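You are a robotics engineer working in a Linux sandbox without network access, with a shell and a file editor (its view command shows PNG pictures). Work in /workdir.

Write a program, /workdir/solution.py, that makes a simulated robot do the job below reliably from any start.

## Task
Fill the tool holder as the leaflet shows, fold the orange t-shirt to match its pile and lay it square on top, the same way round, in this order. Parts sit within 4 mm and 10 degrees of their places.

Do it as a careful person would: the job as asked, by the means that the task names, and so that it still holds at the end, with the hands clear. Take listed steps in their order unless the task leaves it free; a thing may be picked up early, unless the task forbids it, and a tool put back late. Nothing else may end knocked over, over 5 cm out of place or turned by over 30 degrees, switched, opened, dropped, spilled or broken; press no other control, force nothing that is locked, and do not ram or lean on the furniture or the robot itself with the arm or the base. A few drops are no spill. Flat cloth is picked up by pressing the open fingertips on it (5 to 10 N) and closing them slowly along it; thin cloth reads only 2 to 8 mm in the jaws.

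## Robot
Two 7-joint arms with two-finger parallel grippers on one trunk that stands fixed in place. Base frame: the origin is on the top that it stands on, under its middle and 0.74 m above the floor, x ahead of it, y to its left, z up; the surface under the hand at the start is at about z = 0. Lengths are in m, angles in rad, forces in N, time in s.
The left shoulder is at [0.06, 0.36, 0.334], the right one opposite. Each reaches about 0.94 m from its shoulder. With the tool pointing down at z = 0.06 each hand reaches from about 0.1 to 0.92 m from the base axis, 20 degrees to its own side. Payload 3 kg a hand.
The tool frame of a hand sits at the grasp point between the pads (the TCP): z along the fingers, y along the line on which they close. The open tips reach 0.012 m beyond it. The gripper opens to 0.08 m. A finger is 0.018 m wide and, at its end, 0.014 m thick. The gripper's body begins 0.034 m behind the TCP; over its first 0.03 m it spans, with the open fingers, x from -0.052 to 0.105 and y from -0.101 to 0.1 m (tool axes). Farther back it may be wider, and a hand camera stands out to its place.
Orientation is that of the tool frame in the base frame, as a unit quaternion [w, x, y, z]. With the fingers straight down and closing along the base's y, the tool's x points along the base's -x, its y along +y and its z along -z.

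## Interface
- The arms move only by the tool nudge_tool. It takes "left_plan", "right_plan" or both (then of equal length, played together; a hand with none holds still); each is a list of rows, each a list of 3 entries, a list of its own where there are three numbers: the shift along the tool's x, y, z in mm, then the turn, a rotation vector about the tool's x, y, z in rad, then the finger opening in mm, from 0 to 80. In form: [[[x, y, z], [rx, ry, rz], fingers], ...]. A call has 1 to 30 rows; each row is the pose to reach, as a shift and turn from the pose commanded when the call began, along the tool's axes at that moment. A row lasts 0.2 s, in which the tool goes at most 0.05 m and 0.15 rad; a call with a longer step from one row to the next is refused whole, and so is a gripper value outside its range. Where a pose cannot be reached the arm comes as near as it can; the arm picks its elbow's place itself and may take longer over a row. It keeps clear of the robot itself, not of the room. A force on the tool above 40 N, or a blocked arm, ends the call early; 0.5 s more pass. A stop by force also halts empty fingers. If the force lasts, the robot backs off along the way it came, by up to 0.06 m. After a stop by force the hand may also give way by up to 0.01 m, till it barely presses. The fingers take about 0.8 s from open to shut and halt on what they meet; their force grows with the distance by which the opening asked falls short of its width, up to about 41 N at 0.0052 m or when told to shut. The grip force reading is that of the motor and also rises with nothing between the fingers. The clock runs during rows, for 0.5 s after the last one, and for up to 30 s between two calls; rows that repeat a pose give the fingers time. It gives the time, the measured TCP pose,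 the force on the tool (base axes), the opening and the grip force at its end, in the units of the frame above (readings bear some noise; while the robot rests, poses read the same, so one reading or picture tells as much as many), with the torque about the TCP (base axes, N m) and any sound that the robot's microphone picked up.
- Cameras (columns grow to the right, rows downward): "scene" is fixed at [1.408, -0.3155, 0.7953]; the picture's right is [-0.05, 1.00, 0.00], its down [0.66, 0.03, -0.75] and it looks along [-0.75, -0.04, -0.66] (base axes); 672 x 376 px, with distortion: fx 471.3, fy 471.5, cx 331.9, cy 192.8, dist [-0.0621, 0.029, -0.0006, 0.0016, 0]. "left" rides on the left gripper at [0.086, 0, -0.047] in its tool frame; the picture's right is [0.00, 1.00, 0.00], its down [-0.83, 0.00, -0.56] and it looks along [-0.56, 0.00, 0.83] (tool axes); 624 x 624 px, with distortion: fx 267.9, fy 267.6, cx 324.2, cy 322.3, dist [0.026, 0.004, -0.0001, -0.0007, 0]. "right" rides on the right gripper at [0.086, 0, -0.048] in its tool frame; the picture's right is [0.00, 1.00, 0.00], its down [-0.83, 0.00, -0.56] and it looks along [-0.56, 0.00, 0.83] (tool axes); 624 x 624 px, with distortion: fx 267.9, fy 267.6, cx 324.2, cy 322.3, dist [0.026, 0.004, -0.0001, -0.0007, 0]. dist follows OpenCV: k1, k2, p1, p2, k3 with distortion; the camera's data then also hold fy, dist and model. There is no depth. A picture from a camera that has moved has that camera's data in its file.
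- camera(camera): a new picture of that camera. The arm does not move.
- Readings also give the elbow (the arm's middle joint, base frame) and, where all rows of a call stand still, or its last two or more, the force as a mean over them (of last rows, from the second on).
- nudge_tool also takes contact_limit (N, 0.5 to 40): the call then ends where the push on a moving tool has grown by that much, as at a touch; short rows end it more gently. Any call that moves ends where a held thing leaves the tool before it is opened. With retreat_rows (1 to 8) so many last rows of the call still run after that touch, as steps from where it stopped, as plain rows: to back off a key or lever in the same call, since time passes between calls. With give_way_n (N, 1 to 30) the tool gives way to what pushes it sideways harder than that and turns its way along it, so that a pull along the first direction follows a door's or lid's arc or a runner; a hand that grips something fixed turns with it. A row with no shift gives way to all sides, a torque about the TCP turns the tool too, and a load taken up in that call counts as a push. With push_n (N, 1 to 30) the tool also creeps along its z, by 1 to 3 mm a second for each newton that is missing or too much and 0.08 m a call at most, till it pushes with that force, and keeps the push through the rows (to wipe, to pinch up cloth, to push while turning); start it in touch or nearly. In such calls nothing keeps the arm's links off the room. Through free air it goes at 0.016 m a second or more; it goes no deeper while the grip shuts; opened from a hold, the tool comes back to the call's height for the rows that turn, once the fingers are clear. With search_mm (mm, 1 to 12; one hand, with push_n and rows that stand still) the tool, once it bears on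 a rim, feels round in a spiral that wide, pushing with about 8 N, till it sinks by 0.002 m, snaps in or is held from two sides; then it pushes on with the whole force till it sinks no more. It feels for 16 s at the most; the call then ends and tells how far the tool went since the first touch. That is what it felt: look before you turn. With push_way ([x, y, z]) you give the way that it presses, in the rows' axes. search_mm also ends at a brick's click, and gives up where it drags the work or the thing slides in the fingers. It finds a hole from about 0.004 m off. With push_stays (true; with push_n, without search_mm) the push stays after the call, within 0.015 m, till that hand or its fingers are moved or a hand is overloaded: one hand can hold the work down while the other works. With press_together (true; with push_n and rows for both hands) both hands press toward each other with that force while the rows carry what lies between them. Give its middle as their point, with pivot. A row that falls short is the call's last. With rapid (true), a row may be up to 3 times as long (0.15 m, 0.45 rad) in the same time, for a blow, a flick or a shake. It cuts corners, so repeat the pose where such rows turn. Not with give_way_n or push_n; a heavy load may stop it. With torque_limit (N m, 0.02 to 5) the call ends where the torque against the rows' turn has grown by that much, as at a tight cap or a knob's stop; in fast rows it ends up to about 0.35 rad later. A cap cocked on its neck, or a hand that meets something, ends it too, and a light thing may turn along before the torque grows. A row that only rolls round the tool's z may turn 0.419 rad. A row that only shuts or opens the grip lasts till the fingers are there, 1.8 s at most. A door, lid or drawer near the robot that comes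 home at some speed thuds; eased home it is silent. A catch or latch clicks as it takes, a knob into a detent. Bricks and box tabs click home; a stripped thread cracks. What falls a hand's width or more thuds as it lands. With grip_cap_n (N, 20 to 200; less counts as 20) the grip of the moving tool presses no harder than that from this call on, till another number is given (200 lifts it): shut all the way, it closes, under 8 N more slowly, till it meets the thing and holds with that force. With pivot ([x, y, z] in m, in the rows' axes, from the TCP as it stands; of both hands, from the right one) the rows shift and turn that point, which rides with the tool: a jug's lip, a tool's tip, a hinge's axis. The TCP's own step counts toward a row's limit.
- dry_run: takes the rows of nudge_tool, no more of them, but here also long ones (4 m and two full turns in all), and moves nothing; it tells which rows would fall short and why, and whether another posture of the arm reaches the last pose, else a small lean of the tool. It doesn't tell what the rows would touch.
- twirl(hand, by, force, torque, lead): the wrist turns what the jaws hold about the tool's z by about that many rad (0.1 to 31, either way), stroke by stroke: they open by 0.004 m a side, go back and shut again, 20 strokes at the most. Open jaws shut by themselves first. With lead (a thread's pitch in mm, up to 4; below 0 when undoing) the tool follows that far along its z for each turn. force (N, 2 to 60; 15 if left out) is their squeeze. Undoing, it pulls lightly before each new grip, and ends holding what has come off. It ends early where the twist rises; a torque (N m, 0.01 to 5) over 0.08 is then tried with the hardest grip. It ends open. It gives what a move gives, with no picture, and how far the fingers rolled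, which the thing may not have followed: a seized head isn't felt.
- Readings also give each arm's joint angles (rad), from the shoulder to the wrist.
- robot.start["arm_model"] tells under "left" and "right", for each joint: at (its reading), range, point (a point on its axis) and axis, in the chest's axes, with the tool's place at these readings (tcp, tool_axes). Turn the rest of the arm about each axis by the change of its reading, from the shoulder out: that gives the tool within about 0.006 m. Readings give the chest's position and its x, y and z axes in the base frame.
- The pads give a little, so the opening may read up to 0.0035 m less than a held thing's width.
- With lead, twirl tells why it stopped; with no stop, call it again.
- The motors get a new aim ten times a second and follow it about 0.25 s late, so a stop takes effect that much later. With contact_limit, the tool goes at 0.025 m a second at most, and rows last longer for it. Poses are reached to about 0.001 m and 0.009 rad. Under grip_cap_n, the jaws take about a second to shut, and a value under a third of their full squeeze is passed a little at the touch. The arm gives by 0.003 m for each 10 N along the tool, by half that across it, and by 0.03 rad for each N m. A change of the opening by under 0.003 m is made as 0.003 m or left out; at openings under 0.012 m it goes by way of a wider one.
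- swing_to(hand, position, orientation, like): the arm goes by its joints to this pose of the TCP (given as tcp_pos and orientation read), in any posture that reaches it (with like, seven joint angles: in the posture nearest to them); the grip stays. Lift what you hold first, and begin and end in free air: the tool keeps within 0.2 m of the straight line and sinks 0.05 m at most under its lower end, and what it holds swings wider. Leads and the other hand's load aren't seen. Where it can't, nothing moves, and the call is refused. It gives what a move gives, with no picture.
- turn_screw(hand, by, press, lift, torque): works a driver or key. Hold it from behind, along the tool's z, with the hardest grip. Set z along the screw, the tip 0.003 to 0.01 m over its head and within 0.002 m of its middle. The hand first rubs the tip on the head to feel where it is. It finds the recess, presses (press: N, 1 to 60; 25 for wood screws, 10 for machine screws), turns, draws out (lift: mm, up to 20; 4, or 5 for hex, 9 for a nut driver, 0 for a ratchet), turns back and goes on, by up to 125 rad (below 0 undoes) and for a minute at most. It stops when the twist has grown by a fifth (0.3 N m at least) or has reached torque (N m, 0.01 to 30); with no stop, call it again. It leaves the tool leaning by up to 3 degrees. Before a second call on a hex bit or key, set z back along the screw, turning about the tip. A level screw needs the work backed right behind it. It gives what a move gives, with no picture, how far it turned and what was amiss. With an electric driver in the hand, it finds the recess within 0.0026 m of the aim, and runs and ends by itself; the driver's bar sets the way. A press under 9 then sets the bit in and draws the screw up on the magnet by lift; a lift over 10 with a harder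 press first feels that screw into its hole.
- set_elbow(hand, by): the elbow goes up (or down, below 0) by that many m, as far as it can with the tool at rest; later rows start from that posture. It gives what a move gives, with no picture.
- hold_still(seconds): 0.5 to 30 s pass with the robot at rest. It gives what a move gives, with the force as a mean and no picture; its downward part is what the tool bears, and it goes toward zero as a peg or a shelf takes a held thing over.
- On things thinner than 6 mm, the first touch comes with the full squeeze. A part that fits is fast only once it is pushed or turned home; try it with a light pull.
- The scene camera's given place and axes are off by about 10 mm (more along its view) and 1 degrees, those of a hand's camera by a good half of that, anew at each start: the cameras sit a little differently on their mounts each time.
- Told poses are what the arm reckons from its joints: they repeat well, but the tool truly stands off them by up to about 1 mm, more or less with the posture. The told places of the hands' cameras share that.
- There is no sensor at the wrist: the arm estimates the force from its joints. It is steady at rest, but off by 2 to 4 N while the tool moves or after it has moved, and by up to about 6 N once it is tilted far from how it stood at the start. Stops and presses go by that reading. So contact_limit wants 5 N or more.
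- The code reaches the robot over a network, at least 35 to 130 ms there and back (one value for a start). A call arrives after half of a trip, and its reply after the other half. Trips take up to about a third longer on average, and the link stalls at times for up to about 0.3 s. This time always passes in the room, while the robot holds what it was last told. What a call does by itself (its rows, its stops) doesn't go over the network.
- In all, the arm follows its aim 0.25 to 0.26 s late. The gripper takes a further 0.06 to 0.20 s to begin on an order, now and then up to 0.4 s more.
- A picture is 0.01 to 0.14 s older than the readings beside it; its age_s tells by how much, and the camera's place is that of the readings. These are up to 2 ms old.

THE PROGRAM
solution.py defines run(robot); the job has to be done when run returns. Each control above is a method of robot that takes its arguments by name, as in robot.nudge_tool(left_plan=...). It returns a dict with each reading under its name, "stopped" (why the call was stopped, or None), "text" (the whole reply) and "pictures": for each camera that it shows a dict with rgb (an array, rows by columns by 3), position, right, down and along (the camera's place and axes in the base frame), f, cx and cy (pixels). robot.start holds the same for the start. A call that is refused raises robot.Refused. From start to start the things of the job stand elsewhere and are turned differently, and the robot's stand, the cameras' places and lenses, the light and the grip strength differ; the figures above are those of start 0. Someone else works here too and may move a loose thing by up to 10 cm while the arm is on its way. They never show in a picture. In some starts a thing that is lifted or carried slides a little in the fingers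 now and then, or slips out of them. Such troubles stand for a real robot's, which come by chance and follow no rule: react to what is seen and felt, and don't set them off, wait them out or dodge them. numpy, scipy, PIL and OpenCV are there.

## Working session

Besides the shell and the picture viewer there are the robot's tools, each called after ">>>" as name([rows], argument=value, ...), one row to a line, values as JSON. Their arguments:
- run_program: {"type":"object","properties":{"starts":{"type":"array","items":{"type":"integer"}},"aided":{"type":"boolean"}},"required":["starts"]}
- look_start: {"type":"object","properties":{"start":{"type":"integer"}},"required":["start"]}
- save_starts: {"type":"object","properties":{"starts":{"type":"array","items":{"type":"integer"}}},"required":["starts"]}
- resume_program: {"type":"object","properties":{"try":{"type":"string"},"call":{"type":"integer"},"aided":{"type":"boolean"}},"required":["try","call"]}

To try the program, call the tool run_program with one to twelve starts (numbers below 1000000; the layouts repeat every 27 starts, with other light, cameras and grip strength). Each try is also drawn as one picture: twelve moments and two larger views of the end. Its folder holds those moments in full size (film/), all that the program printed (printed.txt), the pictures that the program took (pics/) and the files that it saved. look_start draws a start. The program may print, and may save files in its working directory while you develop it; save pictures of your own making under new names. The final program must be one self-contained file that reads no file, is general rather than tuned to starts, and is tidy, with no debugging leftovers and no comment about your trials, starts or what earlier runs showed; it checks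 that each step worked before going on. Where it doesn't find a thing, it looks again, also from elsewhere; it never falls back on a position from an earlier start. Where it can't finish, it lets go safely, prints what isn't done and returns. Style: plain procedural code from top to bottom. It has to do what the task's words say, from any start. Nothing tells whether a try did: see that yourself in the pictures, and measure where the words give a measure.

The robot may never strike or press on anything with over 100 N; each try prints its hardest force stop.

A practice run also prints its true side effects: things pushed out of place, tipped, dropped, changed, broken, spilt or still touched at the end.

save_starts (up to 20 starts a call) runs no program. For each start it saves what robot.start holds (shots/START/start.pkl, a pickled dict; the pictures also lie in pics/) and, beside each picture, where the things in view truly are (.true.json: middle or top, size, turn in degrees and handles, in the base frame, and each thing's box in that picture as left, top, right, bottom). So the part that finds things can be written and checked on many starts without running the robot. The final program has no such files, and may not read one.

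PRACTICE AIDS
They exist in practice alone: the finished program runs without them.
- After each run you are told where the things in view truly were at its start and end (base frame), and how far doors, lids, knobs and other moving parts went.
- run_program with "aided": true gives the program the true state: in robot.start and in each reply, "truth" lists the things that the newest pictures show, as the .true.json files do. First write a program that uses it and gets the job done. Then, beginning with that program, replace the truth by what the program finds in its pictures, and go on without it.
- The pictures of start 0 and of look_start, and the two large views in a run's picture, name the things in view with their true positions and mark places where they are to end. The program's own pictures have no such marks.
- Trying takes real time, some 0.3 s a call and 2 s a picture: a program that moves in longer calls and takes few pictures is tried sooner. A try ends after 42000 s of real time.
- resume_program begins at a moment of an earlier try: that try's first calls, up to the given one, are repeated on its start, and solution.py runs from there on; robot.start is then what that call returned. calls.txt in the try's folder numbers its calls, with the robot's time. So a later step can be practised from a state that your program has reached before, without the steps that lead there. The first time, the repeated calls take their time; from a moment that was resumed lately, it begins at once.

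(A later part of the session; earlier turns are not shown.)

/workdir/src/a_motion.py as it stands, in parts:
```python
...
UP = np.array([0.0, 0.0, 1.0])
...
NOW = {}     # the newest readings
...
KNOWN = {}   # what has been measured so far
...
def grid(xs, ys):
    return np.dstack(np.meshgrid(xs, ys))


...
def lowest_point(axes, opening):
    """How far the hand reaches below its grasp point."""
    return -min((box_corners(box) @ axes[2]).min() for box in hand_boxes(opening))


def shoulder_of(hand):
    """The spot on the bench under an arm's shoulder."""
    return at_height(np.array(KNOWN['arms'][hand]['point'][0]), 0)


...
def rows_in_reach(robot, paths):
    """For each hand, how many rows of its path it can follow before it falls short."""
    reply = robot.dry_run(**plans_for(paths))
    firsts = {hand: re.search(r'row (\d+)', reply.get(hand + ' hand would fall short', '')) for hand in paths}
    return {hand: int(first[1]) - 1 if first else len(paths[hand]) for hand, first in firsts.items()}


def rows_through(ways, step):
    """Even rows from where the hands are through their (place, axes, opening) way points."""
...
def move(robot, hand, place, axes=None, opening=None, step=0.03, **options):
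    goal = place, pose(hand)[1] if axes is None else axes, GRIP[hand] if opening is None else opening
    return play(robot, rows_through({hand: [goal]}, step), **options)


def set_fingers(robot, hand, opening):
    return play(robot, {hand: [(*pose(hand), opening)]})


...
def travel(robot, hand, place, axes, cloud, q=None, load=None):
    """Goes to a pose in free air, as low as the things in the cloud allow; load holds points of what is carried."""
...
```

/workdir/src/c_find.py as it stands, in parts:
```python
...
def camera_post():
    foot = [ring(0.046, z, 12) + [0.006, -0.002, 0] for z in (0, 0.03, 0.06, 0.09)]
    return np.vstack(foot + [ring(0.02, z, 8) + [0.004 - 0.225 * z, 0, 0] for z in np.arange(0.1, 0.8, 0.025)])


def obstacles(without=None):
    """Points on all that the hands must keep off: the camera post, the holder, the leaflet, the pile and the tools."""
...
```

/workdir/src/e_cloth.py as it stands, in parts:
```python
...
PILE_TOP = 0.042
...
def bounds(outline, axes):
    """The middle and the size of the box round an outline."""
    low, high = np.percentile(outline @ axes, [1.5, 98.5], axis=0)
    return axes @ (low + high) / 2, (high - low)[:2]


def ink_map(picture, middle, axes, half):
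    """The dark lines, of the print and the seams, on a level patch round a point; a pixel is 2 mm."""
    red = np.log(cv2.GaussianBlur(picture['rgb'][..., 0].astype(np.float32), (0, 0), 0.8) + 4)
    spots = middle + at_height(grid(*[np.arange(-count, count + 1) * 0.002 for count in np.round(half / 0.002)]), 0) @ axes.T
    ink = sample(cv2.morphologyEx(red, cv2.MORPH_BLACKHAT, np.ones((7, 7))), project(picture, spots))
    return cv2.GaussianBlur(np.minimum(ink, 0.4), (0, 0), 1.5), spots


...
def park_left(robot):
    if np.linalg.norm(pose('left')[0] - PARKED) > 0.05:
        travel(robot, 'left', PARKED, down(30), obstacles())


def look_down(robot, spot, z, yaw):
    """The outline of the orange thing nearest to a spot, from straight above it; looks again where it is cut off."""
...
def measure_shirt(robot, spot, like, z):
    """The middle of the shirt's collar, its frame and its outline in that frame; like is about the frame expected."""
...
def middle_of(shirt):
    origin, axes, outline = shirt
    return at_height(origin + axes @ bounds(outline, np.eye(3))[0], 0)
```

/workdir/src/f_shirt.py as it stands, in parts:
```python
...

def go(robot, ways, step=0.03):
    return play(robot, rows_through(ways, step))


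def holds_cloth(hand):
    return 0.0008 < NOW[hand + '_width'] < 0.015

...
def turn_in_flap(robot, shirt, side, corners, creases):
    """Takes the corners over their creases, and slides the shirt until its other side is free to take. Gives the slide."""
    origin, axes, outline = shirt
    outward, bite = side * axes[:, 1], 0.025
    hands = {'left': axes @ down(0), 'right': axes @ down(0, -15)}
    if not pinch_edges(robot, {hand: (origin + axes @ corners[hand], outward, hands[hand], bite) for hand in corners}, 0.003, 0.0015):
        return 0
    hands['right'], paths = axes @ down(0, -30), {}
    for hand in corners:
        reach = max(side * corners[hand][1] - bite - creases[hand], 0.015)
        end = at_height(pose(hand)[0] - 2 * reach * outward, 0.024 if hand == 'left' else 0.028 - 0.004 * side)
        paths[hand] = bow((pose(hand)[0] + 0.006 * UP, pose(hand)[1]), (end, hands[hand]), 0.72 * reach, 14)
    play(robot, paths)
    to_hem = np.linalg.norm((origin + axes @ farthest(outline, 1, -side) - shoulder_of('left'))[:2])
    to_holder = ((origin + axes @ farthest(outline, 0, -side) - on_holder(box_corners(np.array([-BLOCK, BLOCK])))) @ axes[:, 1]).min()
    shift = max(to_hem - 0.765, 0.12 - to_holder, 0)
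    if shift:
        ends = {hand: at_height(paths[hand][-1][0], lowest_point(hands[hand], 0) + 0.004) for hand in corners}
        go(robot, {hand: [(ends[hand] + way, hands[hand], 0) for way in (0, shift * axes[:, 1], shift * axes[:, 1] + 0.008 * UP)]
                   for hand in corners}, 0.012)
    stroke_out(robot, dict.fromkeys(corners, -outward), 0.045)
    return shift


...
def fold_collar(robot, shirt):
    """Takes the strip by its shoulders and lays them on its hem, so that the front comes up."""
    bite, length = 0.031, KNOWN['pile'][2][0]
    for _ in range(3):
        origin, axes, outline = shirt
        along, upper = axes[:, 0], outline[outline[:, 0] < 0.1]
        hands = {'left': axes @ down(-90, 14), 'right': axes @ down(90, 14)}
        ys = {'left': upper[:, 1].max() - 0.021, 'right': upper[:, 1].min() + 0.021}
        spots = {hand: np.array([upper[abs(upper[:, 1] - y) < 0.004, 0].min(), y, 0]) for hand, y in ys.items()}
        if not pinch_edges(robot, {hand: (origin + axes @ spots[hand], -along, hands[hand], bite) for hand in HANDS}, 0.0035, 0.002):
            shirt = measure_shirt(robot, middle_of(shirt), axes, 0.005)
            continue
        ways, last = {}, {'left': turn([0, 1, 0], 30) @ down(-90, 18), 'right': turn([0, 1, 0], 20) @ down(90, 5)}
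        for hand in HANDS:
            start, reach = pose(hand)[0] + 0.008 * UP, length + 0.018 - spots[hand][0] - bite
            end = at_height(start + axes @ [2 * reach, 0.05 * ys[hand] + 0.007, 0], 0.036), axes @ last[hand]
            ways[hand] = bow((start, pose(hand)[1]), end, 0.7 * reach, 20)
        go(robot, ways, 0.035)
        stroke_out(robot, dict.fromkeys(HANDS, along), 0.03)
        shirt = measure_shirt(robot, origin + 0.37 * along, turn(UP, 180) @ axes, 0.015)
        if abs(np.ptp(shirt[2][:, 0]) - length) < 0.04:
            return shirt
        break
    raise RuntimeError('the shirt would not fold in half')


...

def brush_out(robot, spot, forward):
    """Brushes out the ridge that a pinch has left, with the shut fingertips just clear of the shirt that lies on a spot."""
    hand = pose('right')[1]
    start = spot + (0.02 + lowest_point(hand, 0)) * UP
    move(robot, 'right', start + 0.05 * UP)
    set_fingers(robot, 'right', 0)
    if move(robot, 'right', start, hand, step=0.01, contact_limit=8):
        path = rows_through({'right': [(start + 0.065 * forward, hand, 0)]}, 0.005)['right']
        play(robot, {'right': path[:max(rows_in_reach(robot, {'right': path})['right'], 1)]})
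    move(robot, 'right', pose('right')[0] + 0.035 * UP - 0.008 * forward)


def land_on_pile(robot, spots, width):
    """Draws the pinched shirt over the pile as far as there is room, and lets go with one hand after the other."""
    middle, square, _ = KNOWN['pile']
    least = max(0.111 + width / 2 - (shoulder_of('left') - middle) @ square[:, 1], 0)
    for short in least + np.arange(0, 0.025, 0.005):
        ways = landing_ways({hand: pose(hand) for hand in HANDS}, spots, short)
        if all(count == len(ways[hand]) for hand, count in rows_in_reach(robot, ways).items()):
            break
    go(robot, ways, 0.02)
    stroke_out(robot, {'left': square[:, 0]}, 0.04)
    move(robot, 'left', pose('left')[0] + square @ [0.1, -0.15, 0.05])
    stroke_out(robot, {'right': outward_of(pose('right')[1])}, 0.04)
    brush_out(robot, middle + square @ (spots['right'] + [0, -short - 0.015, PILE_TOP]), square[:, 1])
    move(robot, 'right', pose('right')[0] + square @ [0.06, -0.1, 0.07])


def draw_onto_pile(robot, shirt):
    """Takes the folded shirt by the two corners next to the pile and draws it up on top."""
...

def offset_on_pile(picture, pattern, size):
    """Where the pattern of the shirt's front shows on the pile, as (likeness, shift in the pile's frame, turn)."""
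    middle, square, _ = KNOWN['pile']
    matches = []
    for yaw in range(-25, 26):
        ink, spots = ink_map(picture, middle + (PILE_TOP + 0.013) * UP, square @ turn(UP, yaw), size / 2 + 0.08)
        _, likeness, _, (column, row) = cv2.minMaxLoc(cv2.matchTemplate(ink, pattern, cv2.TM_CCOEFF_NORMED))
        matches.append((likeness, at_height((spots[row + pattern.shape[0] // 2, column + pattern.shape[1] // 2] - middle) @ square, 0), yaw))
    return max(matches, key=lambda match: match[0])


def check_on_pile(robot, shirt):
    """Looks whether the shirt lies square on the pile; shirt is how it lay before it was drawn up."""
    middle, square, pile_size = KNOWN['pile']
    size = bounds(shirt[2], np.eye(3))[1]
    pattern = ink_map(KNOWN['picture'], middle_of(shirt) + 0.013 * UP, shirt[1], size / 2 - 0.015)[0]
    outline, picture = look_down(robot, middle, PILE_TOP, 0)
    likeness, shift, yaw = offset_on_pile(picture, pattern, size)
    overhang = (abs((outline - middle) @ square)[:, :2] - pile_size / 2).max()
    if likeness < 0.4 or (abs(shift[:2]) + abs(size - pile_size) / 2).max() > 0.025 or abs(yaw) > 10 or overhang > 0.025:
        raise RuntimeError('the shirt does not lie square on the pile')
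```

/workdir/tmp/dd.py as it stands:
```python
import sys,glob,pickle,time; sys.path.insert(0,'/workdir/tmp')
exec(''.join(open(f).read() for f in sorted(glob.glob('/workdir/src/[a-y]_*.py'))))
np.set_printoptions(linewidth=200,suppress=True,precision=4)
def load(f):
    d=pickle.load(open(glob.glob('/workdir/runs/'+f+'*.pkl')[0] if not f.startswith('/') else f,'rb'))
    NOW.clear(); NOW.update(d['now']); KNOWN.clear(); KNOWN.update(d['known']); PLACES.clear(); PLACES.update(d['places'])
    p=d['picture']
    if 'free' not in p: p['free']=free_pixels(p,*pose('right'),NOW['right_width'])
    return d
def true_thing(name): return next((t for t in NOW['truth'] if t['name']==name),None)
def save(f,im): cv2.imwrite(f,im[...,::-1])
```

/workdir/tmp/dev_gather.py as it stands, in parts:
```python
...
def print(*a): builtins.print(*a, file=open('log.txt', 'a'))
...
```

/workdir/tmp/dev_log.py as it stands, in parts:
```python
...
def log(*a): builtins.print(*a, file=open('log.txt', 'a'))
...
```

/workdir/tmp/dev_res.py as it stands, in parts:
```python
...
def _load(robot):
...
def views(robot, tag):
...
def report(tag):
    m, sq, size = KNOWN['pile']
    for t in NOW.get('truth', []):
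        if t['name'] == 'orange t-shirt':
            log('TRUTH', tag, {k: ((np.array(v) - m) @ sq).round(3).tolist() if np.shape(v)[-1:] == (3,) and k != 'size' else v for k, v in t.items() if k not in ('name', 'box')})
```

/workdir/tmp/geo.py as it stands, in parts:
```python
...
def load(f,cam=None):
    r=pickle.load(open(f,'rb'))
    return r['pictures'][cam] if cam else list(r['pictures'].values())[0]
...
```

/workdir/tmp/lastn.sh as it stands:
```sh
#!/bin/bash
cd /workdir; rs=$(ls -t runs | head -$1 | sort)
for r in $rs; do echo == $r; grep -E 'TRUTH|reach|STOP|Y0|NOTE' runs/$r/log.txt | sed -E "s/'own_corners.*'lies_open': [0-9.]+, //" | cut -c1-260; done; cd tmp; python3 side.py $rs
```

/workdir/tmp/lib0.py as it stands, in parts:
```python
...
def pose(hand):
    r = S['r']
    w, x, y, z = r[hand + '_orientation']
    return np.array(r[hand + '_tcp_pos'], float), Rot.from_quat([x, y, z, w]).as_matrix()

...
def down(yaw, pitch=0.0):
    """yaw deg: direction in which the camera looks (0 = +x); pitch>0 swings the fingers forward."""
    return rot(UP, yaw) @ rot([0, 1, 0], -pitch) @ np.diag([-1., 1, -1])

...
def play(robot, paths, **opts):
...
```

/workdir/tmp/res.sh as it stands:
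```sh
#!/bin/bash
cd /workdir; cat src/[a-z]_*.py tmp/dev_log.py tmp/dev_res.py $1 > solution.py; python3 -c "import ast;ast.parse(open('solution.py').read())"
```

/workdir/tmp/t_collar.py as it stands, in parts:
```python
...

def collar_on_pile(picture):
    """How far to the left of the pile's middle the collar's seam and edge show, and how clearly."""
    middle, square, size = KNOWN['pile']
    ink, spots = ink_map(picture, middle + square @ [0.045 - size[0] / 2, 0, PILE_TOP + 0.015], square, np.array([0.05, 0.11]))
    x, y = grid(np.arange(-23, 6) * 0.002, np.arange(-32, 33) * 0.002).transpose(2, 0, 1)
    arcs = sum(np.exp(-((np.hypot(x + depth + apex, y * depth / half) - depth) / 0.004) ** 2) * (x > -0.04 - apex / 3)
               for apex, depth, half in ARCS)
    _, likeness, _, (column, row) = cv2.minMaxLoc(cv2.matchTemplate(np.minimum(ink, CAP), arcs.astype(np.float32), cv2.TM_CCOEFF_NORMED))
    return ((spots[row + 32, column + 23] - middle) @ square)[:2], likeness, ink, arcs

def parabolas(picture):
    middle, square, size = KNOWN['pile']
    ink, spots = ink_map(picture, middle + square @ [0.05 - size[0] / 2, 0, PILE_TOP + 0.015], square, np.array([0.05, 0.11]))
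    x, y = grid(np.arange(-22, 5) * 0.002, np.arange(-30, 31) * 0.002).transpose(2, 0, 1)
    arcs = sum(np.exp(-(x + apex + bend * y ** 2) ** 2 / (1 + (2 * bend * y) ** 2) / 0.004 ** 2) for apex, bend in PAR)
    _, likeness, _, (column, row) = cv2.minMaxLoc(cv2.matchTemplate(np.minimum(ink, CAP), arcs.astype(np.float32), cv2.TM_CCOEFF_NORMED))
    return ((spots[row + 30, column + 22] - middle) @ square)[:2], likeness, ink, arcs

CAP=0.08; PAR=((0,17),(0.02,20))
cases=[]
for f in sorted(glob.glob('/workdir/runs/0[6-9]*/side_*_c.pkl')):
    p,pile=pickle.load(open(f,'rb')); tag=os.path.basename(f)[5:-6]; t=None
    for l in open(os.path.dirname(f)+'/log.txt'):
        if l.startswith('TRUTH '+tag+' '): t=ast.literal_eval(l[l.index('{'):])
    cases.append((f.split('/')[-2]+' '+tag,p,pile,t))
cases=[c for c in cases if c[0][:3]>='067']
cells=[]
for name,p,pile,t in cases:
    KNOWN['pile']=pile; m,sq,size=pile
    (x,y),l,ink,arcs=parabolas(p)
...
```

```bash
cd /workdir; cp -r src tmp/src_074; python3 - <<'EOF'
f='src/f_shirt.py'; s=open(f).read()
def rep(a,b):
    global s
    assert s.count(a)==1,a
    s=s.replace(a,b)
rep('''def go(robot, ways, step=0.03):
    return play(robot, rows_through(ways, step))
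''','''def go(robot, ways, step=0.03):
    """Takes the hands through their way points; where a tug of the cloth stops them, they go on from there."""
    if not play(robot, rows_through(ways, step)) and NOW['stopped']:
        gaps = sum(np.linalg.norm([point[0] - pose(hand)[0] for point in way], axis=1) for hand, way in ways.items())
        play(robot, rows_through({hand: way[min(gaps.argmin() + 1, len(way) - 1):] for hand, way in ways.items()}, step))
''')
rep('''0.72 * reach, 14)
    play(robot, paths)
''','''0.72 * reach, 14)
    go(robot, paths, 0.048)
''')
rep('0.05 * ys[hand] + 0.007','0.02 * ys[hand] + 0.007')
a=s.index('def brush_out'); b=s.index('def land_on_pile')
s=s[:a]+s[b:]
rep('''    brush_out(robot, middle + square @ (spots['right'] + [0, -short - 0.015, PILE_TOP]), square[:, 1])
    move(robot, 'right', pose('right')[0] + square @ [0.06, -0.1, 0.07])
''','''    pat_edge(robot, spots['right'][1] - short)
''')
rep('''def land_on_pile(''','''def smoothing_way(steps):
    """Way points for two fingertips side by side on the pile's collar end, from (y in its frame, height over it) steps."""
    middle, square, size = KNOWN['pile']
    hand, outer = square @ down(90, 15), 0.04 - size[0] / 2
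    x = max(outer + 0.02, ((camera_post() - middle) @ square[:, 0]).max() + 0.115)
    opening = min(2000 * (x - outer), 80)
    return {'right': [(middle + square @ [x, y, PILE_TOP + z + lowest_point(hand, opening)], hand, opening) for y, z in steps]}


def reach_over_pile(robot):
    """Draws the right hand back from the left arm and brings it over the pile again, turned for smoothing."""
    (place, axes, opening), = smoothing_way([(-0.09, 0.08)])['right']
    move(robot, 'right', pose('right')[0] + KNOWN['pile'][1] @ [0.06, -0.12, 0.05])
    park_left(robot)
    set_fingers(robot, 'right', opening)
    if not travel(robot, 'right', place, axes, obstacles()):
        raise RuntimeError('the shirt on the pile is out of reach')


def pat_edge(robot, pinched):
    """Pats down the edge that the right hand's pinch has raised; pinched is the pinch's y in the pile's frame."""
    reach_over_pile(robot)
    ys = pinched + np.linspace(-0.04, 0.06, 26)
    end = ys[max(rows_in_reach(robot, smoothing_way([(y, 0.016) for y in ys]))['right'] - 1, 0)]
    go(robot, smoothing_way([(end - 0.07, 0.06)]))
    go(robot, smoothing_way([(end - 0.025, 0.027), (end, 0.015), (end - 0.005, 0.06)]), 0.006)


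def land_on_pile(''')
rep("least = max(0.111 + width / 2","least = max(0.098 + width / 2")
a=s.index('def offset_on_pile')
s=s[:a]+'''def collar_on_pile(picture):
    """Where the two arcs of the collar's band show on the pile, as the y of their middle in its frame."""
    middle, square, size = KNOWN['pile']
    ink, spots = ink_map(picture, middle + square @ [0.045 - size[0] / 2, 0, PILE_TOP + 0.015], square, np.array([0.055, 0.12]))
    x, y = grid(np.arange(-26, 5) * 0.002, np.arange(-33, 34) * 0.002).transpose(2, 0, 1)
    arcs = sum(np.exp(-((x + inset + 14 * y ** 2) / 0.003) ** 2 / (1 + (28 * y) ** 2)) for inset in (0, 0.02))
    column, row = cv2.minMaxLoc(cv2.matchTemplate(np.minimum(ink, 0.06), arcs.astype(np.float32), cv2.TM_CCOEFF_NORMED))[3]
    return (spots[row + 33, column + 26] - middle) @ square[:, 1]


def smooth_front(robot):
    """Strokes the near shoulder outward until the front lies flat with the collar in its middle.

    Gives the outline of shirt and pile, the picture of them and how far the collar is from their middle.
    """
    middle, square, _ = KNOWN['pile']
    for allowed in (-0.002, 0.008, 0.012, 1):
        outline, picture = look_down(robot, middle, PILE_TOP, 0)
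        collar = collar_on_pile(picture)
        offset = collar - (bounds(outline, square)[0] - middle) @ square[:, 1]
        if offset < allowed:
            return outline, picture, offset
        start, length = collar - 0.058, np.clip(offset, 0.006, 0.02)
        reach_over_pile(robot)
        go(robot, smoothing_way([(start, 0.04)]))
        go(robot, smoothing_way([(start, 0.009), (start - length, 0.009), (start - length, 0.06)]), 0.005)


'''+s[a:]
rep('''def check_on_pile(robot, shirt):
    """Looks whether the shirt lies square on the pile; shirt is how it lay before it was drawn up."""
    middle, square, pile_size = KNOWN['pile']
    size = bounds(shirt[2], np.eye(3))[1]
    pattern = ink_map(KNOWN['picture'], middle_of(shirt) + 0.013 * UP, shirt[1], size / 2 - 0.015)[0]
    outline, picture = look_down(robot, middle, PILE_TOP, 0)
''','''def check_on_pile(shirt, outline, picture, collar):
    """Checks that the shirt lies square on the pile; shirt is how it lay before it was drawn up."""
    middle, square, pile_size = KNOWN['pile']
    size = bounds(shirt[2], np.eye(3))[1]
    pattern = ink_map(KNOWN['picture'], middle_of(shirt) + 0.013 * UP, shirt[1], size / 2 - 0.015)[0]
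''')
s+='''    if abs(size - pile_size).max() > 0.025 or abs(collar) > 0.025:
        raise RuntimeError('the shirt on the pile does not match it')
'''
open(f,'w').write(s)
f='src/z_run.py'; s=open(f).read()
rep("check_on_pile(robot, shirt)","check_on_pile(shirt, *smooth_front(robot))")
open(f,'w').write(s)
EOF
cat > tmp/t_sizes.py <<'EOF'
import os
from sv import *
for r in sorted(glob.glob('/workdir/runs/074_*')+glob.glob('/workdir/runs/067_*')):
    k=pickle.load(open(sorted(glob.glob(r+'/state_*measure_shirt.pkl'))[-1],'rb'))['known']
    ks=[pickle.load(open(f,'rb'))['known'] for f in sorted(glob.glob(r+'/state_*measure_shirt.pkl'))]
    print(r[-12:],k['pile'][2],bounds(k['_shirt'][2],np.eye(3))[1],bounds(ks[-2]['_shirt'][2],np.eye(3))[1],np.ptp(ks[-2]['_shirt'][2][:,0]).round(3), [ (l.split()[0]) for l in open(r+'/log.txt') if 'draw_onto_pile' in l and 'pinch_edges' in l and '| r' in l and '| l' in l])
EOF
cd tmp; python3 t_sizes.py
```

```text
067_start101 [0.236  0.2111] [0.2382 0.208 ] [0.2339 0.2086] 0.238 ['303']
/067_start76 [0.2353 0.2104] [0.2396 0.2084] [0.2405 0.2118] 0.247 ['398']
/067_start77 [0.2324 0.2087] [0.2391 0.21  ] [0.2321 0.2085] 0.236 ['325']
/067_start78 [0.2333 0.2085] [0.2388 0.21  ] [0.2318 0.2111] 0.234 ['319']
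/067_start79 [0.234  0.2086] [0.2378 0.2079] [0.2347 0.2099] 0.238 ['305']
/067_start80 [0.2363 0.213 ] [0.2402 0.2158] [0.2414 0.2169] 0.244 ['299', '318']
/067_start81 [0.2364 0.212 ] [0.2388 0.2146] [0.2292 0.2123] 0.234 ['300']
/067_start84 [0.2336 0.2103] [0.2356 0.2156] [0.2273 0.2133] 0.229 ['361']
/067_start86 [0.2341 0.2094] [0.2399 0.2128] [0.2298 0.21  ] 0.232 ['320']
/067_start88 [0.2342 0.2121] [0.2376 0.2078] [0.2319 0.2084] 0.235 ['288']
/067_start91 [0.2347 0.2108] [0.2354 0.2074] [0.2262 0.2075] 0.231 ['298']
/067_start94 [0.2341 0.2104] [0.2357 0.2064] [0.237  0.2065] 0.24 ['314']
074_start103 [0.2334 0.21  ] [0.2351 0.221 ] [0.2351 0.2164] 0.239 ['364']
074_start107 [0.2343 0.2097] [0.2369 0.2165] [0.2314 0.213 ] 0.235 ['299']
074_start108 [0.2349 0.2094] [0.2366 0.2131] [0.2321 0.2115] 0.237 ['297']
074_start109 [0.2343 0.2087] [0.2643 0.2111] [0.2617 0.213 ] 0.264 ['334', '353']
074_start111 [0.2344 0.2093] [0.2356 0.2119] [0.2316 0.2131] 0.236 ['300']
074_start112 [0.2335 0.2103] [0.2374 0.2191] [0.2281 0.2134] 0.231 ['293']
074_start113 [0.2345 0.2098] [0.2391 0.2164] [0.2323 0.2098] 0.235 ['336']
074_start114 [0.2361 0.2095] [0.2335 0.2112] [0.2345 0.2081] 0.24 ['347']
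074_start117 [0.2338 0.2091] [0.2357 0.21  ] [0.2302 0.2074] 0.232 ['336']
074_start119 [0.2341 0.2108] [0.2387 0.2202] [0.2285 0.2128] 0.23 ['352']
074_start124 [0.2353 0.2109] [0.2372 0.2071] [0.2305 0.2073] 0.234 ['299']
074_start126 [0.2349 0.2088] [0.2379 0.2043] [0.2311 0.2086] 0.236 ['342']
```

```bash
cd /workdir; for s in 103 108 114 119 126; do ls runs/074_start$s/state_*shirt* | tail -1; done; ls runs/067_start80/state_*shirt*|tail -2; cat > tmp/dev_x.py <<'EOF'

def run(robot):
    robot, shirt = _load(robot)
    m, sq, _ = KNOWN['pile']
    log('NOTE room', (shoulder_of('left') - m) @ sq)
    shirt = draw_onto_pile(robot, shirt)
    look = look_down
    def looked(*a):
        r = look(*a); report('look'); log('NOTE collar', collar_on_pile(r[1]), (bounds(r[0], sq)[0] - m) @ sq[:, 1]); return r
    globals()['look_down'] = looked
    r = smooth_front(robot)
    globals()['look_down'] = look
    try: check_on_pile(shirt, *r)
    except RuntimeError as e: log('NOTE', e)
    views(robot, 'end')
EOF
bash tmp/res.sh tmp/dev_x.py
```

```text
runs/074_start103/state_357_measure_shirt.pkl
runs/074_start108/state_290_measure_shirt.pkl
runs/074_start114/state_340_measure_shirt.pkl
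runs/074_start119/state_345_measure_shirt.pkl
runs/074_start126/state_335_measure_shirt.pkl
runs/067_start80/state_292_measure_shirt.pkl
runs/067_start80/state_311_measure_shirt.pkl
```

>>> resume_program(try="074_start103", call=356, aided=true)

```text
start 103: the program ran to its end; ended at 659 s after 62 calls; force stops 0; side effects: none; picture: runs/087_start103/film.png
truly, at the start (base frame, m): chalk reel middle [0.919, -0.308, 0.016], turned 129.0 degrees; pocket tape middle [0.848, -0.377, 0.015], turned 134.0 degrees; plumb bob middle [0.801, -0.303, 0.013], turned 134.0 degrees; white crayon middle [0.754, -0.245, 0.009], turned 127.0 degrees; black crayon middle [0.744, -0.176, 0.009], turned 147.0 degrees; chalk flask middle [0.923, -0.422, 0.051], turned 128.0 degrees; orange t-shirt middle [0.453, -0.155, 0.002], its own corners (two of the hem, then the upper outer ends) [[0.508, 0.158, 0.002], [0.766, -0.1, 0.003], [0.558, -0.439, 0.003], [0.169, -0.051, 0.003]], the middle of its top edge [0.295, -0.313, 0.002], 100% lying open; tool holder leaflet middle [0.559, -0.674, 0.133], turned 139.0 degrees
truly, at the end (base frame, m): chalk reel middle [0.801, -0.46, 0.053], turned 135.0 degrees; pocket tape middle [0.721, -0.382, 0.052], turned -54.0 degrees; plumb bob middle [0.704, -0.478, 0.049], turned -29.0 degrees; white crayon middle [0.775, -0.548, 0.064], turned -3.0 degrees; black crayon middle [0.742, -0.515, 0.064], turned -3.0 degrees; chalk flask middle [0.661, -0.435, 0.059], turned 64.0 degrees; orange t-shirt middle [0.166, 0.161, 0.053], its own corners (two of the hem, then the upper outer ends) [[0.12, 0.05, 0.051], [0.072, 0.101, 0.056], [0.1, 0.211, 0.051], [0.118, 0.157, 0.067]], the middle of its top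 edge [0.093, 0.072, 0.049], 27% lying open; folded orange t-shirt middle [0.161, 0.161, 0.031], turned 142.0 degrees; folded orange t-shirt middle [0.167, 0.155, 0.01], turned 140.0 degrees
```

>>> resume_program(try="074_start108", call=289, aided=true)

```text
start 108: the program crashed; ended at 520 s after 41 calls; force stops 0; side effects: none; picture: runs/088_start108/film.png
truly, at the start (base frame, m): chalk reel middle [0.889, -0.318, 0.016], turned 146.0 degrees; pocket tape middle [0.819, -0.397, 0.015], turned 154.0 degrees; plumb bob middle [0.751, -0.326, 0.013], turned 144.0 degrees; white crayon middle [0.712, -0.28, 0.009], turned 130.0 degrees; black crayon middle [0.705, -0.201, 0.009], turned 123.0 degrees; chalk flask middle [0.895, -0.466, 0.051], turned 118.0 degrees; orange t-shirt middle [0.418, -0.19, 0.002], its own corners (two of the hem, then the upper outer ends) [[0.473, 0.122, 0.002], [0.73, -0.136, 0.003], [0.522, -0.474, 0.003], [0.134, -0.086, 0.003]], the middle of its top edge [0.26, -0.349, 0.002], 100% lying open; tool holder leaflet middle [0.633, -0.743, 0.133], turned 149.0 degrees
truly, at the end (base frame, m): chalk reel middle [0.765, -0.498, 0.053], turned 135.0 degrees; pocket tape middle [0.687, -0.418, 0.052], turned 167.0 degrees; plumb bob middle [0.669, -0.512, 0.049], turned -43.0 degrees; white crayon middle [0.739, -0.584, 0.064], turned -19.0 degrees; black crayon middle [0.705, -0.551, 0.064], turned -3.0 degrees; chalk flask middle [0.625, -0.471, 0.059], turned 90.0 degrees; orange t-shirt middle [0.209, 0.222, 0.053], its own corners (two of the hem, then the upper outer ends) [[0.152, 0.121, 0.05], [0.127, 0.163, 0.05], [0.163, 0.264, 0.05], [0.154, 0.228, 0.065]], the middle of its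 top edge [0.133, 0.138, 0.049], 26% lying open; folded orange t-shirt middle [0.202, 0.216, 0.031], turned 136.0 degrees; folded orange t-shirt middle [0.209, 0.213, 0.01], turned 133.0 degrees
Traceback (most recent call last):
  File "solution.py", line 1569, in run
    r = smooth_front(robot)
  File "solution.py", line 1376, in smooth_front
    outline, picture = look_down(robot, middle, PILE_TOP, 0)
                       ~~~~~~~~~^^^^^^^^^^^^^^^^^^^^^^^^^^^^
  File "solution.py", line 1567, in looked
    r = look(*a); report('look'); log('NOTE collar', collar_on_pile(r[1]), (bounds(r[0], sq)[0] - m) @ sq[:, 1]); return r
  File "solution.py", line 1029, in look_down
    raise RuntimeError('the shirt or its pile was not found')
RuntimeError: the shirt or its pile was not found
```

>>> resume_program(try="074_start114", call=339, aided=true)

```text
start 114: the program ran to its end; ended at 648 s after 61 calls; force stops 0; side effects: none; picture: runs/089_start114/film.png
truly, at the start (base frame, m): chalk reel middle [0.949, -0.332, 0.016], turned 126.0 degrees; pocket tape middle [0.844, -0.376, 0.015], turned 126.0 degrees; plumb bob middle [0.795, -0.298, 0.013], turned 125.0 degrees; white crayon middle [0.74, -0.251, 0.009], turned 135.0 degrees; black crayon middle [0.676, -0.253, 0.009], turned 134.0 degrees; chalk flask middle [0.918, -0.465, 0.051], turned 134.0 degrees; orange t-shirt middle [0.453, -0.155, 0.002], its own corners (two of the hem, then the upper outer ends) [[0.508, 0.158, 0.002], [0.766, -0.1, 0.003], [0.558, -0.439, 0.003], [0.169, -0.051, 0.003]], the middle of its top edge [0.295, -0.313, 0.002], 100% lying open; tool holder leaflet middle [0.66, -0.696, 0.133], turned 141.0 degrees
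truly, at the end (base frame, m): chalk reel middle [0.802, -0.462, 0.053], turned 135.0 degrees; pocket tape middle [0.722, -0.382, 0.052], turned -88.0 degrees; plumb bob middle [0.703, -0.476, 0.049], turned 0.0 degrees; white crayon middle [0.774, -0.549, 0.064], turned -3.0 degrees; black crayon middle [0.741, -0.516, 0.064], turned -13.0 degrees; chalk flask middle [0.66, -0.435, 0.059], turned 89.0 degrees; orange t-shirt middle [0.158, 0.155, 0.054], its own corners (two of the hem, then the upper outer ends) [[0.117, 0.052, 0.051], [0.061, 0.096, 0.053], [0.096, 0.163, 0.05], [0.2, 0.114, 0.05]], the middle of its top edge [0.082, 0.069, 0.05], 27% lying open; folded orange t-shirt middle [0.158, 0.153, 0.031], turned 145.0 degrees; folded orange t-shirt middle [0.165, 0.147, 0.01], turned 142.0 degrees
```

>>> resume_program(try="074_start119", call=344, aided=true)

```text
start 119: the program ran to its end; ended at 678 s after 89 calls; force stops 0; side effects: crew tee is still touched; picture: runs/090_start119/film.png
truly, at the start (base frame, m): chalk reel middle [0.9, -0.365, 0.016], turned 123.0 degrees; pocket tape middle [0.798, -0.385, 0.015], turned 141.0 degrees; plumb bob middle [0.785, -0.292, 0.013], turned 140.0 degrees; white crayon middle [0.729, -0.274, 0.009], turned 132.0 degrees; black crayon middle [0.624, -0.295, 0.009], turned 116.0 degrees; chalk flask middle [0.878, -0.486, 0.051], turned 130.0 degrees; orange t-shirt middle [0.418, -0.19, 0.002], its own corners (two of the hem, then the upper outer ends) [[0.473, 0.122, 0.002], [0.73, -0.136, 0.003], [0.522, -0.474, 0.003], [0.134, -0.086, 0.003]], the middle of its top edge [0.26, -0.349, 0.002], 100% lying open
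truly, at the end (base frame, m): chalk reel middle [0.766, -0.498, 0.053], turned 136.0 degrees; pocket tape middle [0.686, -0.419, 0.052], turned -172.0 degrees; plumb bob middle [0.667, -0.511, 0.048], turned -14.0 degrees; white crayon middle [0.74, -0.584, 0.064], turned -3.0 degrees; black crayon middle [0.706, -0.551, 0.064], turned -11.0 degrees; chalk flask middle [0.626, -0.471, 0.059], turned 90.0 degrees; orange t-shirt middle [0.185, 0.188, 0.052], its own corners (two of the hem, then the upper outer ends) [[0.11, 0.087, 0.052], [0.066, 0.177, 0.052], [0.17, 0.154, 0.047], [0.136, 0.196, 0.052]], the middle of its top edge [0.074, 0.147, 0.05], 29% lying open; folded orange t-shirt middle [0.173, 0.191, 0.031], turned 120.0 degrees; folded orange t-shirt middle [0.178, 0.186, 0.01], turned 117.0 degrees
```

>>> resume_program(try="074_start126", call=334, aided=true)

```text
start 126: the program ran to its end; ended at 656 s after 58 calls; force stops 0; side effects: crew tee is still touched; picture: runs/091_start126/film.png
truly, at the start (base frame, m): chalk reel middle [0.895, -0.321, 0.016], turned 125.0 degrees; pocket tape middle [0.823, -0.41, 0.015], turned 141.0 degrees; plumb bob middle [0.765, -0.347, 0.013], turned 135.0 degrees; white crayon middle [0.736, -0.306, 0.009], turned 141.0 degrees; black crayon middle [0.704, -0.221, 0.009], turned 107.0 degrees; chalk flask middle [0.907, -0.448, 0.051], turned 128.0 degrees; orange t-shirt middle [0.418, -0.19, 0.002], its own corners (two of the hem, then the upper outer ends) [[0.473, 0.122, 0.002], [0.73, -0.136, 0.003], [0.522, -0.474, 0.003], [0.134, -0.086, 0.003]], the middle of its top edge [0.259, -0.349, 0.002], 100% lying open
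truly, at the end (base frame, m): chalk reel middle [0.766, -0.497, 0.053], turned 135.0 degrees; pocket tape middle [0.687, -0.417, 0.052], turned 166.0 degrees; plumb bob middle [0.669, -0.512, 0.049], turned -30.0 degrees; white crayon middle [0.738, -0.584, 0.064], turned -3.0 degrees; black crayon middle [0.705, -0.55, 0.064], turned -4.0 degrees; chalk flask middle [0.625, -0.47, 0.059], turned 97.0 degrees; orange t-shirt middle [0.143, 0.177, 0.053], its own corners (two of the hem, then the upper outer ends) [[0.041, 0.116, 0.045], [0.035, 0.167, 0.053], [0.12, 0.204, 0.046], [0.095, 0.215, 0.056]], the middle of its top edge [0.033, 0.138, 0.048], 27% lying open; folded orange t-shirt middle [0.156, 0.168, 0.031], turned 115.0 degrees; folded orange t-shirt middle [0.16, 0.164, 0.01], turned 112.0 degrees
```

>>> resume_program(try="067_start80", call=310, aided=true)

```text
start 80: the program crashed; ended at 608 s after 80 calls; force stops 0; side effects: crew tee is still touched; picture: runs/092_start80/film.png
truly, at the start (base frame, m): chalk reel middle [0.9, -0.321, 0.016], turned 135.0 degrees; pocket tape middle [0.841, -0.413, 0.015], turned 124.0 degrees; plumb bob middle [0.755, -0.328, 0.013], turned 142.0 degrees; white crayon middle [0.726, -0.279, 0.009], turned 142.0 degrees; black crayon middle [0.653, -0.243, 0.009], turned 140.0 degrees; chalk flask middle [0.899, -0.452, 0.051], turned 115.0 degrees; orange t-shirt middle [0.418, -0.19, 0.002], its own corners (two of the hem, then the upper outer ends) [[0.473, 0.122, 0.002], [0.73, -0.136, 0.003], [0.522, -0.474, 0.003], [0.134, -0.086, 0.003]], the middle of its top edge [0.259, -0.349, 0.002], 100% lying open; tool holder leaflet middle [0.595, -0.751, 0.133], turned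 115.0 degrees
truly, at the end (base frame, m): chalk reel middle [0.765, -0.497, 0.053], turned 135.0 degrees; pocket tape middle [0.685, -0.417, 0.052], turned 5.0 degrees; plumb bob middle [0.669, -0.513, 0.049], turned 0.0 degrees; white crayon middle [0.739, -0.583, 0.064], turned -3.0 degrees; black crayon middle [0.705, -0.55, 0.064], turned -3.0 degrees; chalk flask middle [0.626, -0.471, 0.059], turned 63.0 degrees; orange t-shirt middle [0.169, 0.173, 0.052], its own corners (two of the hem, then the upper outer ends) [[0.085, 0.083, 0.049], [0.055, 0.15, 0.05], [0.15, 0.243, 0.053], [0.195, 0.088, 0.051]], the middle of its top edge [0.052, 0.15, 0.054], 29% lying open; folded orange t-shirt middle [0.153, 0.178, 0.031], turned 116.0 degrees; folded orange t-shirt middle [0.16, 0.169, 0.01], turned 113.0 degrees
Traceback (most recent call last):
  File "solution.py", line 1569, in run
    r = smooth_front(robot)
  File "solution.py", line 1376, in smooth_front
    outline, picture = look_down(robot, middle, PILE_TOP, 0)
                       ~~~~~~~~~^^^^^^^^^^^^^^^^^^^^^^^^^^^^
  File "solution.py", line 1567, in looked
    r = look(*a); report('look'); log('NOTE collar', collar_on_pile(r[1]), (bounds(r[0], sq)[0] - m) @ sq[:, 1]); return r
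  File "solution.py", line 1029, in look_down
    raise RuntimeError('the shirt or its pile was not found')
RuntimeError: the shirt or its pile was not found
```

```bash
cd /workdir; sed -i 's/TRUTH|reach|STOP|Y0|NOTE/TRUTH|^reach|STOP|Y0|NOTE|REFUSED|text/' tmp/lastn.sh; bash tmp/lastn.sh 6
```

```text
== 087_start103
NOTE room [0.0912 0.2034 0.    ]
25 REFUSED swing_to smooth_front:1376>looked:1567>look_down:1021>travel:259>swing:226 it found no way there; nothing moved
26 REFUSED swing_to smooth_front:1376>looked:1567>look_down:1021>travel:259>swing:226 it found no way there; nothing moved
28 REFUSED swing_to smooth_front:1376>looked:1567>look_down:1021>travel:259>swing:226 it found no way there; nothing moved
30 REFUSED swing_to smooth_front:1376>looked:1567>look_down:1021>travel:259>swing:226 it found no way there; nothing moved
31 REFUSED swing_to smooth_front:1376>looked:1567>look_down:1021>travel:259>swing:226 it found no way there; nothing moved
32 REFUSED swing_to smooth_front:1376>looked:1567>look_down:1021>travel:259>swing:226 it found no way there; nothing moved
TRUTH look {'centre': [0.001, -0.003, 0.053], 'corners': [[0.103, 0.092, 0.066], [-0.104, 0.105, 0.043], [-0.126, -0.1, 0.053], [0.109, -0.108, 0.057]], 'top_z': 0.076, 'neck': [-0.115, 0.001, 0.049]}
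NOTE collar 0.007999999999999997 0.003861698856238845
TRUTH look {'centre': [0.001, -0.003, 0.053], 'corners': [[0.104, 0.092, 0.066], [-0.104, 0.105, 0.043], [-0.126, -0.1, 0.053], [0.11, -0.108, 0.056]], 'top_z': 0.075, 'neck': [-0.115, -0.001, 0.049]}
NOTE collar 0.003999999999999982 0.004758802599703519
== 088_start108
NOTE room [0.0009 0.2062 0.    ]
25 REFUSED swing_to smooth_front:1376>looked:1567>look_down:1021>travel:259>swing:226 it found no way there; nothing moved
26 REFUSED swing_to smooth_front:1376>looked:1567>look_down:1021>travel:259>swing:226 it found no way there; nothing moved
27 REFUSED swing_to smooth_front:1376>looked:1567>look_down:1021>travel:259>swing:226 it found no way there; nothing moved
29 REFUSED swing_to smooth_front:1376>looked:1567>look_down:1021>travel:259>swing:226 it found no way there; nothing moved
30 REFUSED swing_to smooth_front:1376>looked:1567>look_down:1021>travel:259>swing:226 it found no way there; nothing moved
31 REFUSED swing_to smooth_front:1376>looked:1567>look_down:1021>travel:259>swing:226 it found no way there; nothing moved
33 REFUSED swing_to smooth_front:1376>looked:1567>look_down:1021>travel:259>swing:226 it found no way there; nothing moved
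34 REFUSED swing_to smooth_front:1376>looked:1567>look_down:1021>travel:259>swing:226 it found no way there; nothing moved
35 REFUSED swing_to smooth_front:1376>looked:1567>look_down:1021>travel:259>swing:226 it found no way there; nothing moved
37 REFUSED swing_to smooth_front:1376>looked:1567>look_down:1021>travel:259>swing:226 it found no way there; nothing moved
38 REFUSED swing_to smooth_front:1376>looked:1567>look_down:1021>travel:259>swing:226 it found no way there; nothing moved
40 REFUSED swing_to smooth_front:1376>looked:1567>look_down:1021>travel:259>swing:226 it found no way there; nothing moved
== 089_start114
NOTE room [0.1087 0.2015 0.    ]
25 REFUSED swing_to smooth_front:1376>looked:1567>look_down:1021>travel:259>swing:226 it found no way there; nothing moved
27 REFUSED swing_to smooth_front:1376>looked:1567>look_down:1021>travel:259>swing:226 it found no way there; nothing moved
29 REFUSED swing_to smooth_front:1376>looked:1567>look_down:1021>travel:259>swing:226 it found no way there; nothing moved
TRUTH look {'centre': [-0.0, 0.002, 0.054], 'corners': [[0.102, 0.096, 0.047], [-0.1, 0.127, 0.058], [-0.119, -0.1, 0.051], [0.11, -0.105, 0.053]], 'top_z': 0.075, 'neck': [-0.115, 0.017, 0.05]}
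NOTE collar 0.01599999999999999 0.008468868093291953
TRUTH look {'centre': [-0.0, 0.002, 0.054], 'corners': [[0.102, 0.096, 0.047], [-0.102, 0.124, 0.059], [-0.119, -0.102, 0.05], [0.11, -0.105, 0.052]], 'top_z': 0.073, 'neck': [-0.115, 0.014, 0.05]}
NOTE collar 0.011999999999999988 0.008251759120354672
== 090_start119
NOTE room [-0.0191  0.2078  0.    ]
45 REFUSED swing_to smooth_front:1376>looked:1567>look_down:1021>travel:259>swing:226 it found no way there; nothing moved
46 REFUSED swing_to smooth_front:1376>looked:1567>look_down:1021>travel:259>swing:226 it found no way there; nothing moved
47 REFUSED swing_to smooth_front:1376>looked:1567>look_down:1021>travel:259>swing:226 it found no way there; nothing moved
49 REFUSED swing_to smooth_front:1376>looked:1567>look_down:1021>travel:259>swing:226 it found no way there; nothing moved
50 REFUSED swing_to smooth_front:1376>looked:1567>look_down:1021>travel:259>swing:226 it found no way there; nothing moved
51 REFUSED swing_to smooth_front:1376>looked:1567>look_down:1021>travel:259>swing:226 it found no way there; nothing moved
TRUTH look {'centre': [0.008, -0.001, 0.052], 'corners': [[-0.09, 0.115, 0.073], [-0.108, -0.118, 0.032], [0.116, -0.105, 0.058], [0.112, 0.09, 0.052]], 'top_z': 0.082, 'neck': [-0.108, 0.023, 0.05]}
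NOTE collar 0.027999999999999994 0.008597960919826099
67 REFUSED swing_to smooth_front:1376>looked:1567>look_down:1021>travel:259>swing:226 it found no way there; nothing moved
69 REFUSED swing_to smooth_front:1376>looked:1567>look_down:1021>travel:259>swing:226 it found no way there; nothing moved
71 REFUSED swing_to smooth_front:1376>looked:1567>look_down:1021>travel:259>swing:226 it found no way there; nothing moved
TRUTH look {'centre': [0.007, -0.003, 0.052], 'corners': [[-0.092, 0.116, 0.062], [-0.108, -0.119, 0.042], [0.118, -0.106, 0.053], [0.112, 0.09, 0.053]], 'top_z': 0.073, 'neck': [-0.109, 0.014, 0.05]}
NOTE collar 0.013999999999999986 0.006138774987931154
NOTE the shirt does not lie square on the pile
== 091_start126
NOTE room [-0.0114  0.2149  0.    ]
TRUTH look {'centre': [-0.009, 0.017, 0.053], 'corners': [[-0.116, 0.118, 0.043], [-0.135, -0.074, 0.038], [0.088, -0.095, 0.068], [0.104, 0.101, 0.056]], 'top_z': 0.08, 'neck': [-0.122, 0.033, 0.049]}
NOTE collar 0.03800000000000002 0.01819197790516925
36 REFUSED swing_to smooth_front:1376>looked:1567>look_down:1021>travel:259>swing:226 it found no way there; nothing moved
38 REFUSED swing_to smooth_front:1376>looked:1567>look_down:1021>travel:259>swing:226 it found no way there; nothing moved
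40 REFUSED swing_to smooth_front:1376>looked:1567>look_down:1021>travel:259>swing:226 it found no way there; nothing moved
TRUTH look {'centre': [-0.009, 0.014, 0.053], 'corners': [[-0.116, 0.118, 0.039], [-0.135, -0.075, 0.037], [0.091, -0.096, 0.066], [0.103, 0.101, 0.058]], 'top_z': 0.076, 'neck': [-0.126, 0.023, 0.048]}
NOTE collar 0.022000000000000016 0.01776919603926211
NOTE the shirt does not lie square on the pile
== 092_start80
NOTE room [-0.0065  0.2127  0.    ]
      text ["right hand out of reach, approached as far as the arm can: row 16 (row 16: the arm would meet the robot's body; short by 0.005 m and 0.0 rad)"]
64 REFUSED swing_to smooth_front:1376>looked:1567>look_down:1021>travel:259>swing:226 it found no way there; nothing moved
65 REFUSED swing_to smooth_front:1376>looked:1567>look_down:1021>travel:259>swing:226 it found no way there; nothing moved
66 REFUSED swing_to smooth_front:1376>looked:1567>look_down:1021>travel:259>swing:226 it found no way there; nothing moved
68 REFUSED swing_to smooth_front:1376>looked:1567>look_down:1021>travel:259>swing:226 it found no way there; nothing moved
69 REFUSED swing_to smooth_front:1376>looked:1567>look_down:1021>travel:259>swing:226 it found no way there; nothing moved
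70 REFUSED swing_to smooth_front:1376>looked:1567>look_down:1021>travel:259>swing:226 it found no way there; nothing moved
72 REFUSED swing_to smooth_front:1376>looked:1567>look_down:1021>travel:259>swing:226 it found no way there; nothing moved
73 REFUSED swing_to smooth_front:1376>looked:1567>look_down:1021>travel:259>swing:226 it found no way there; nothing moved
74 REFUSED swing_to smooth_front:1376>looked:1567>look_down:1021>travel:259>swing:226 it found no way there; nothing moved
75 REFUSED swing_to smooth_front:1376>looked:1567>look_down:1021>travel:259>swing:226 it found no way there; nothing moved
77 REFUSED swing_to smooth_front:1376>looked:1567>look_down:1021>travel:259>swing:226 it found no way there; nothing moved
78 REFUSED swing_to smooth_front:1376>looked:1567>look_down:1021>travel:259>swing:226 it found no way there; nothing moved
79 REFUSED swing_to smooth_front:1376>looked:1567>look_down:1021>travel:259>swing:226 it found no way there; nothing moved
```

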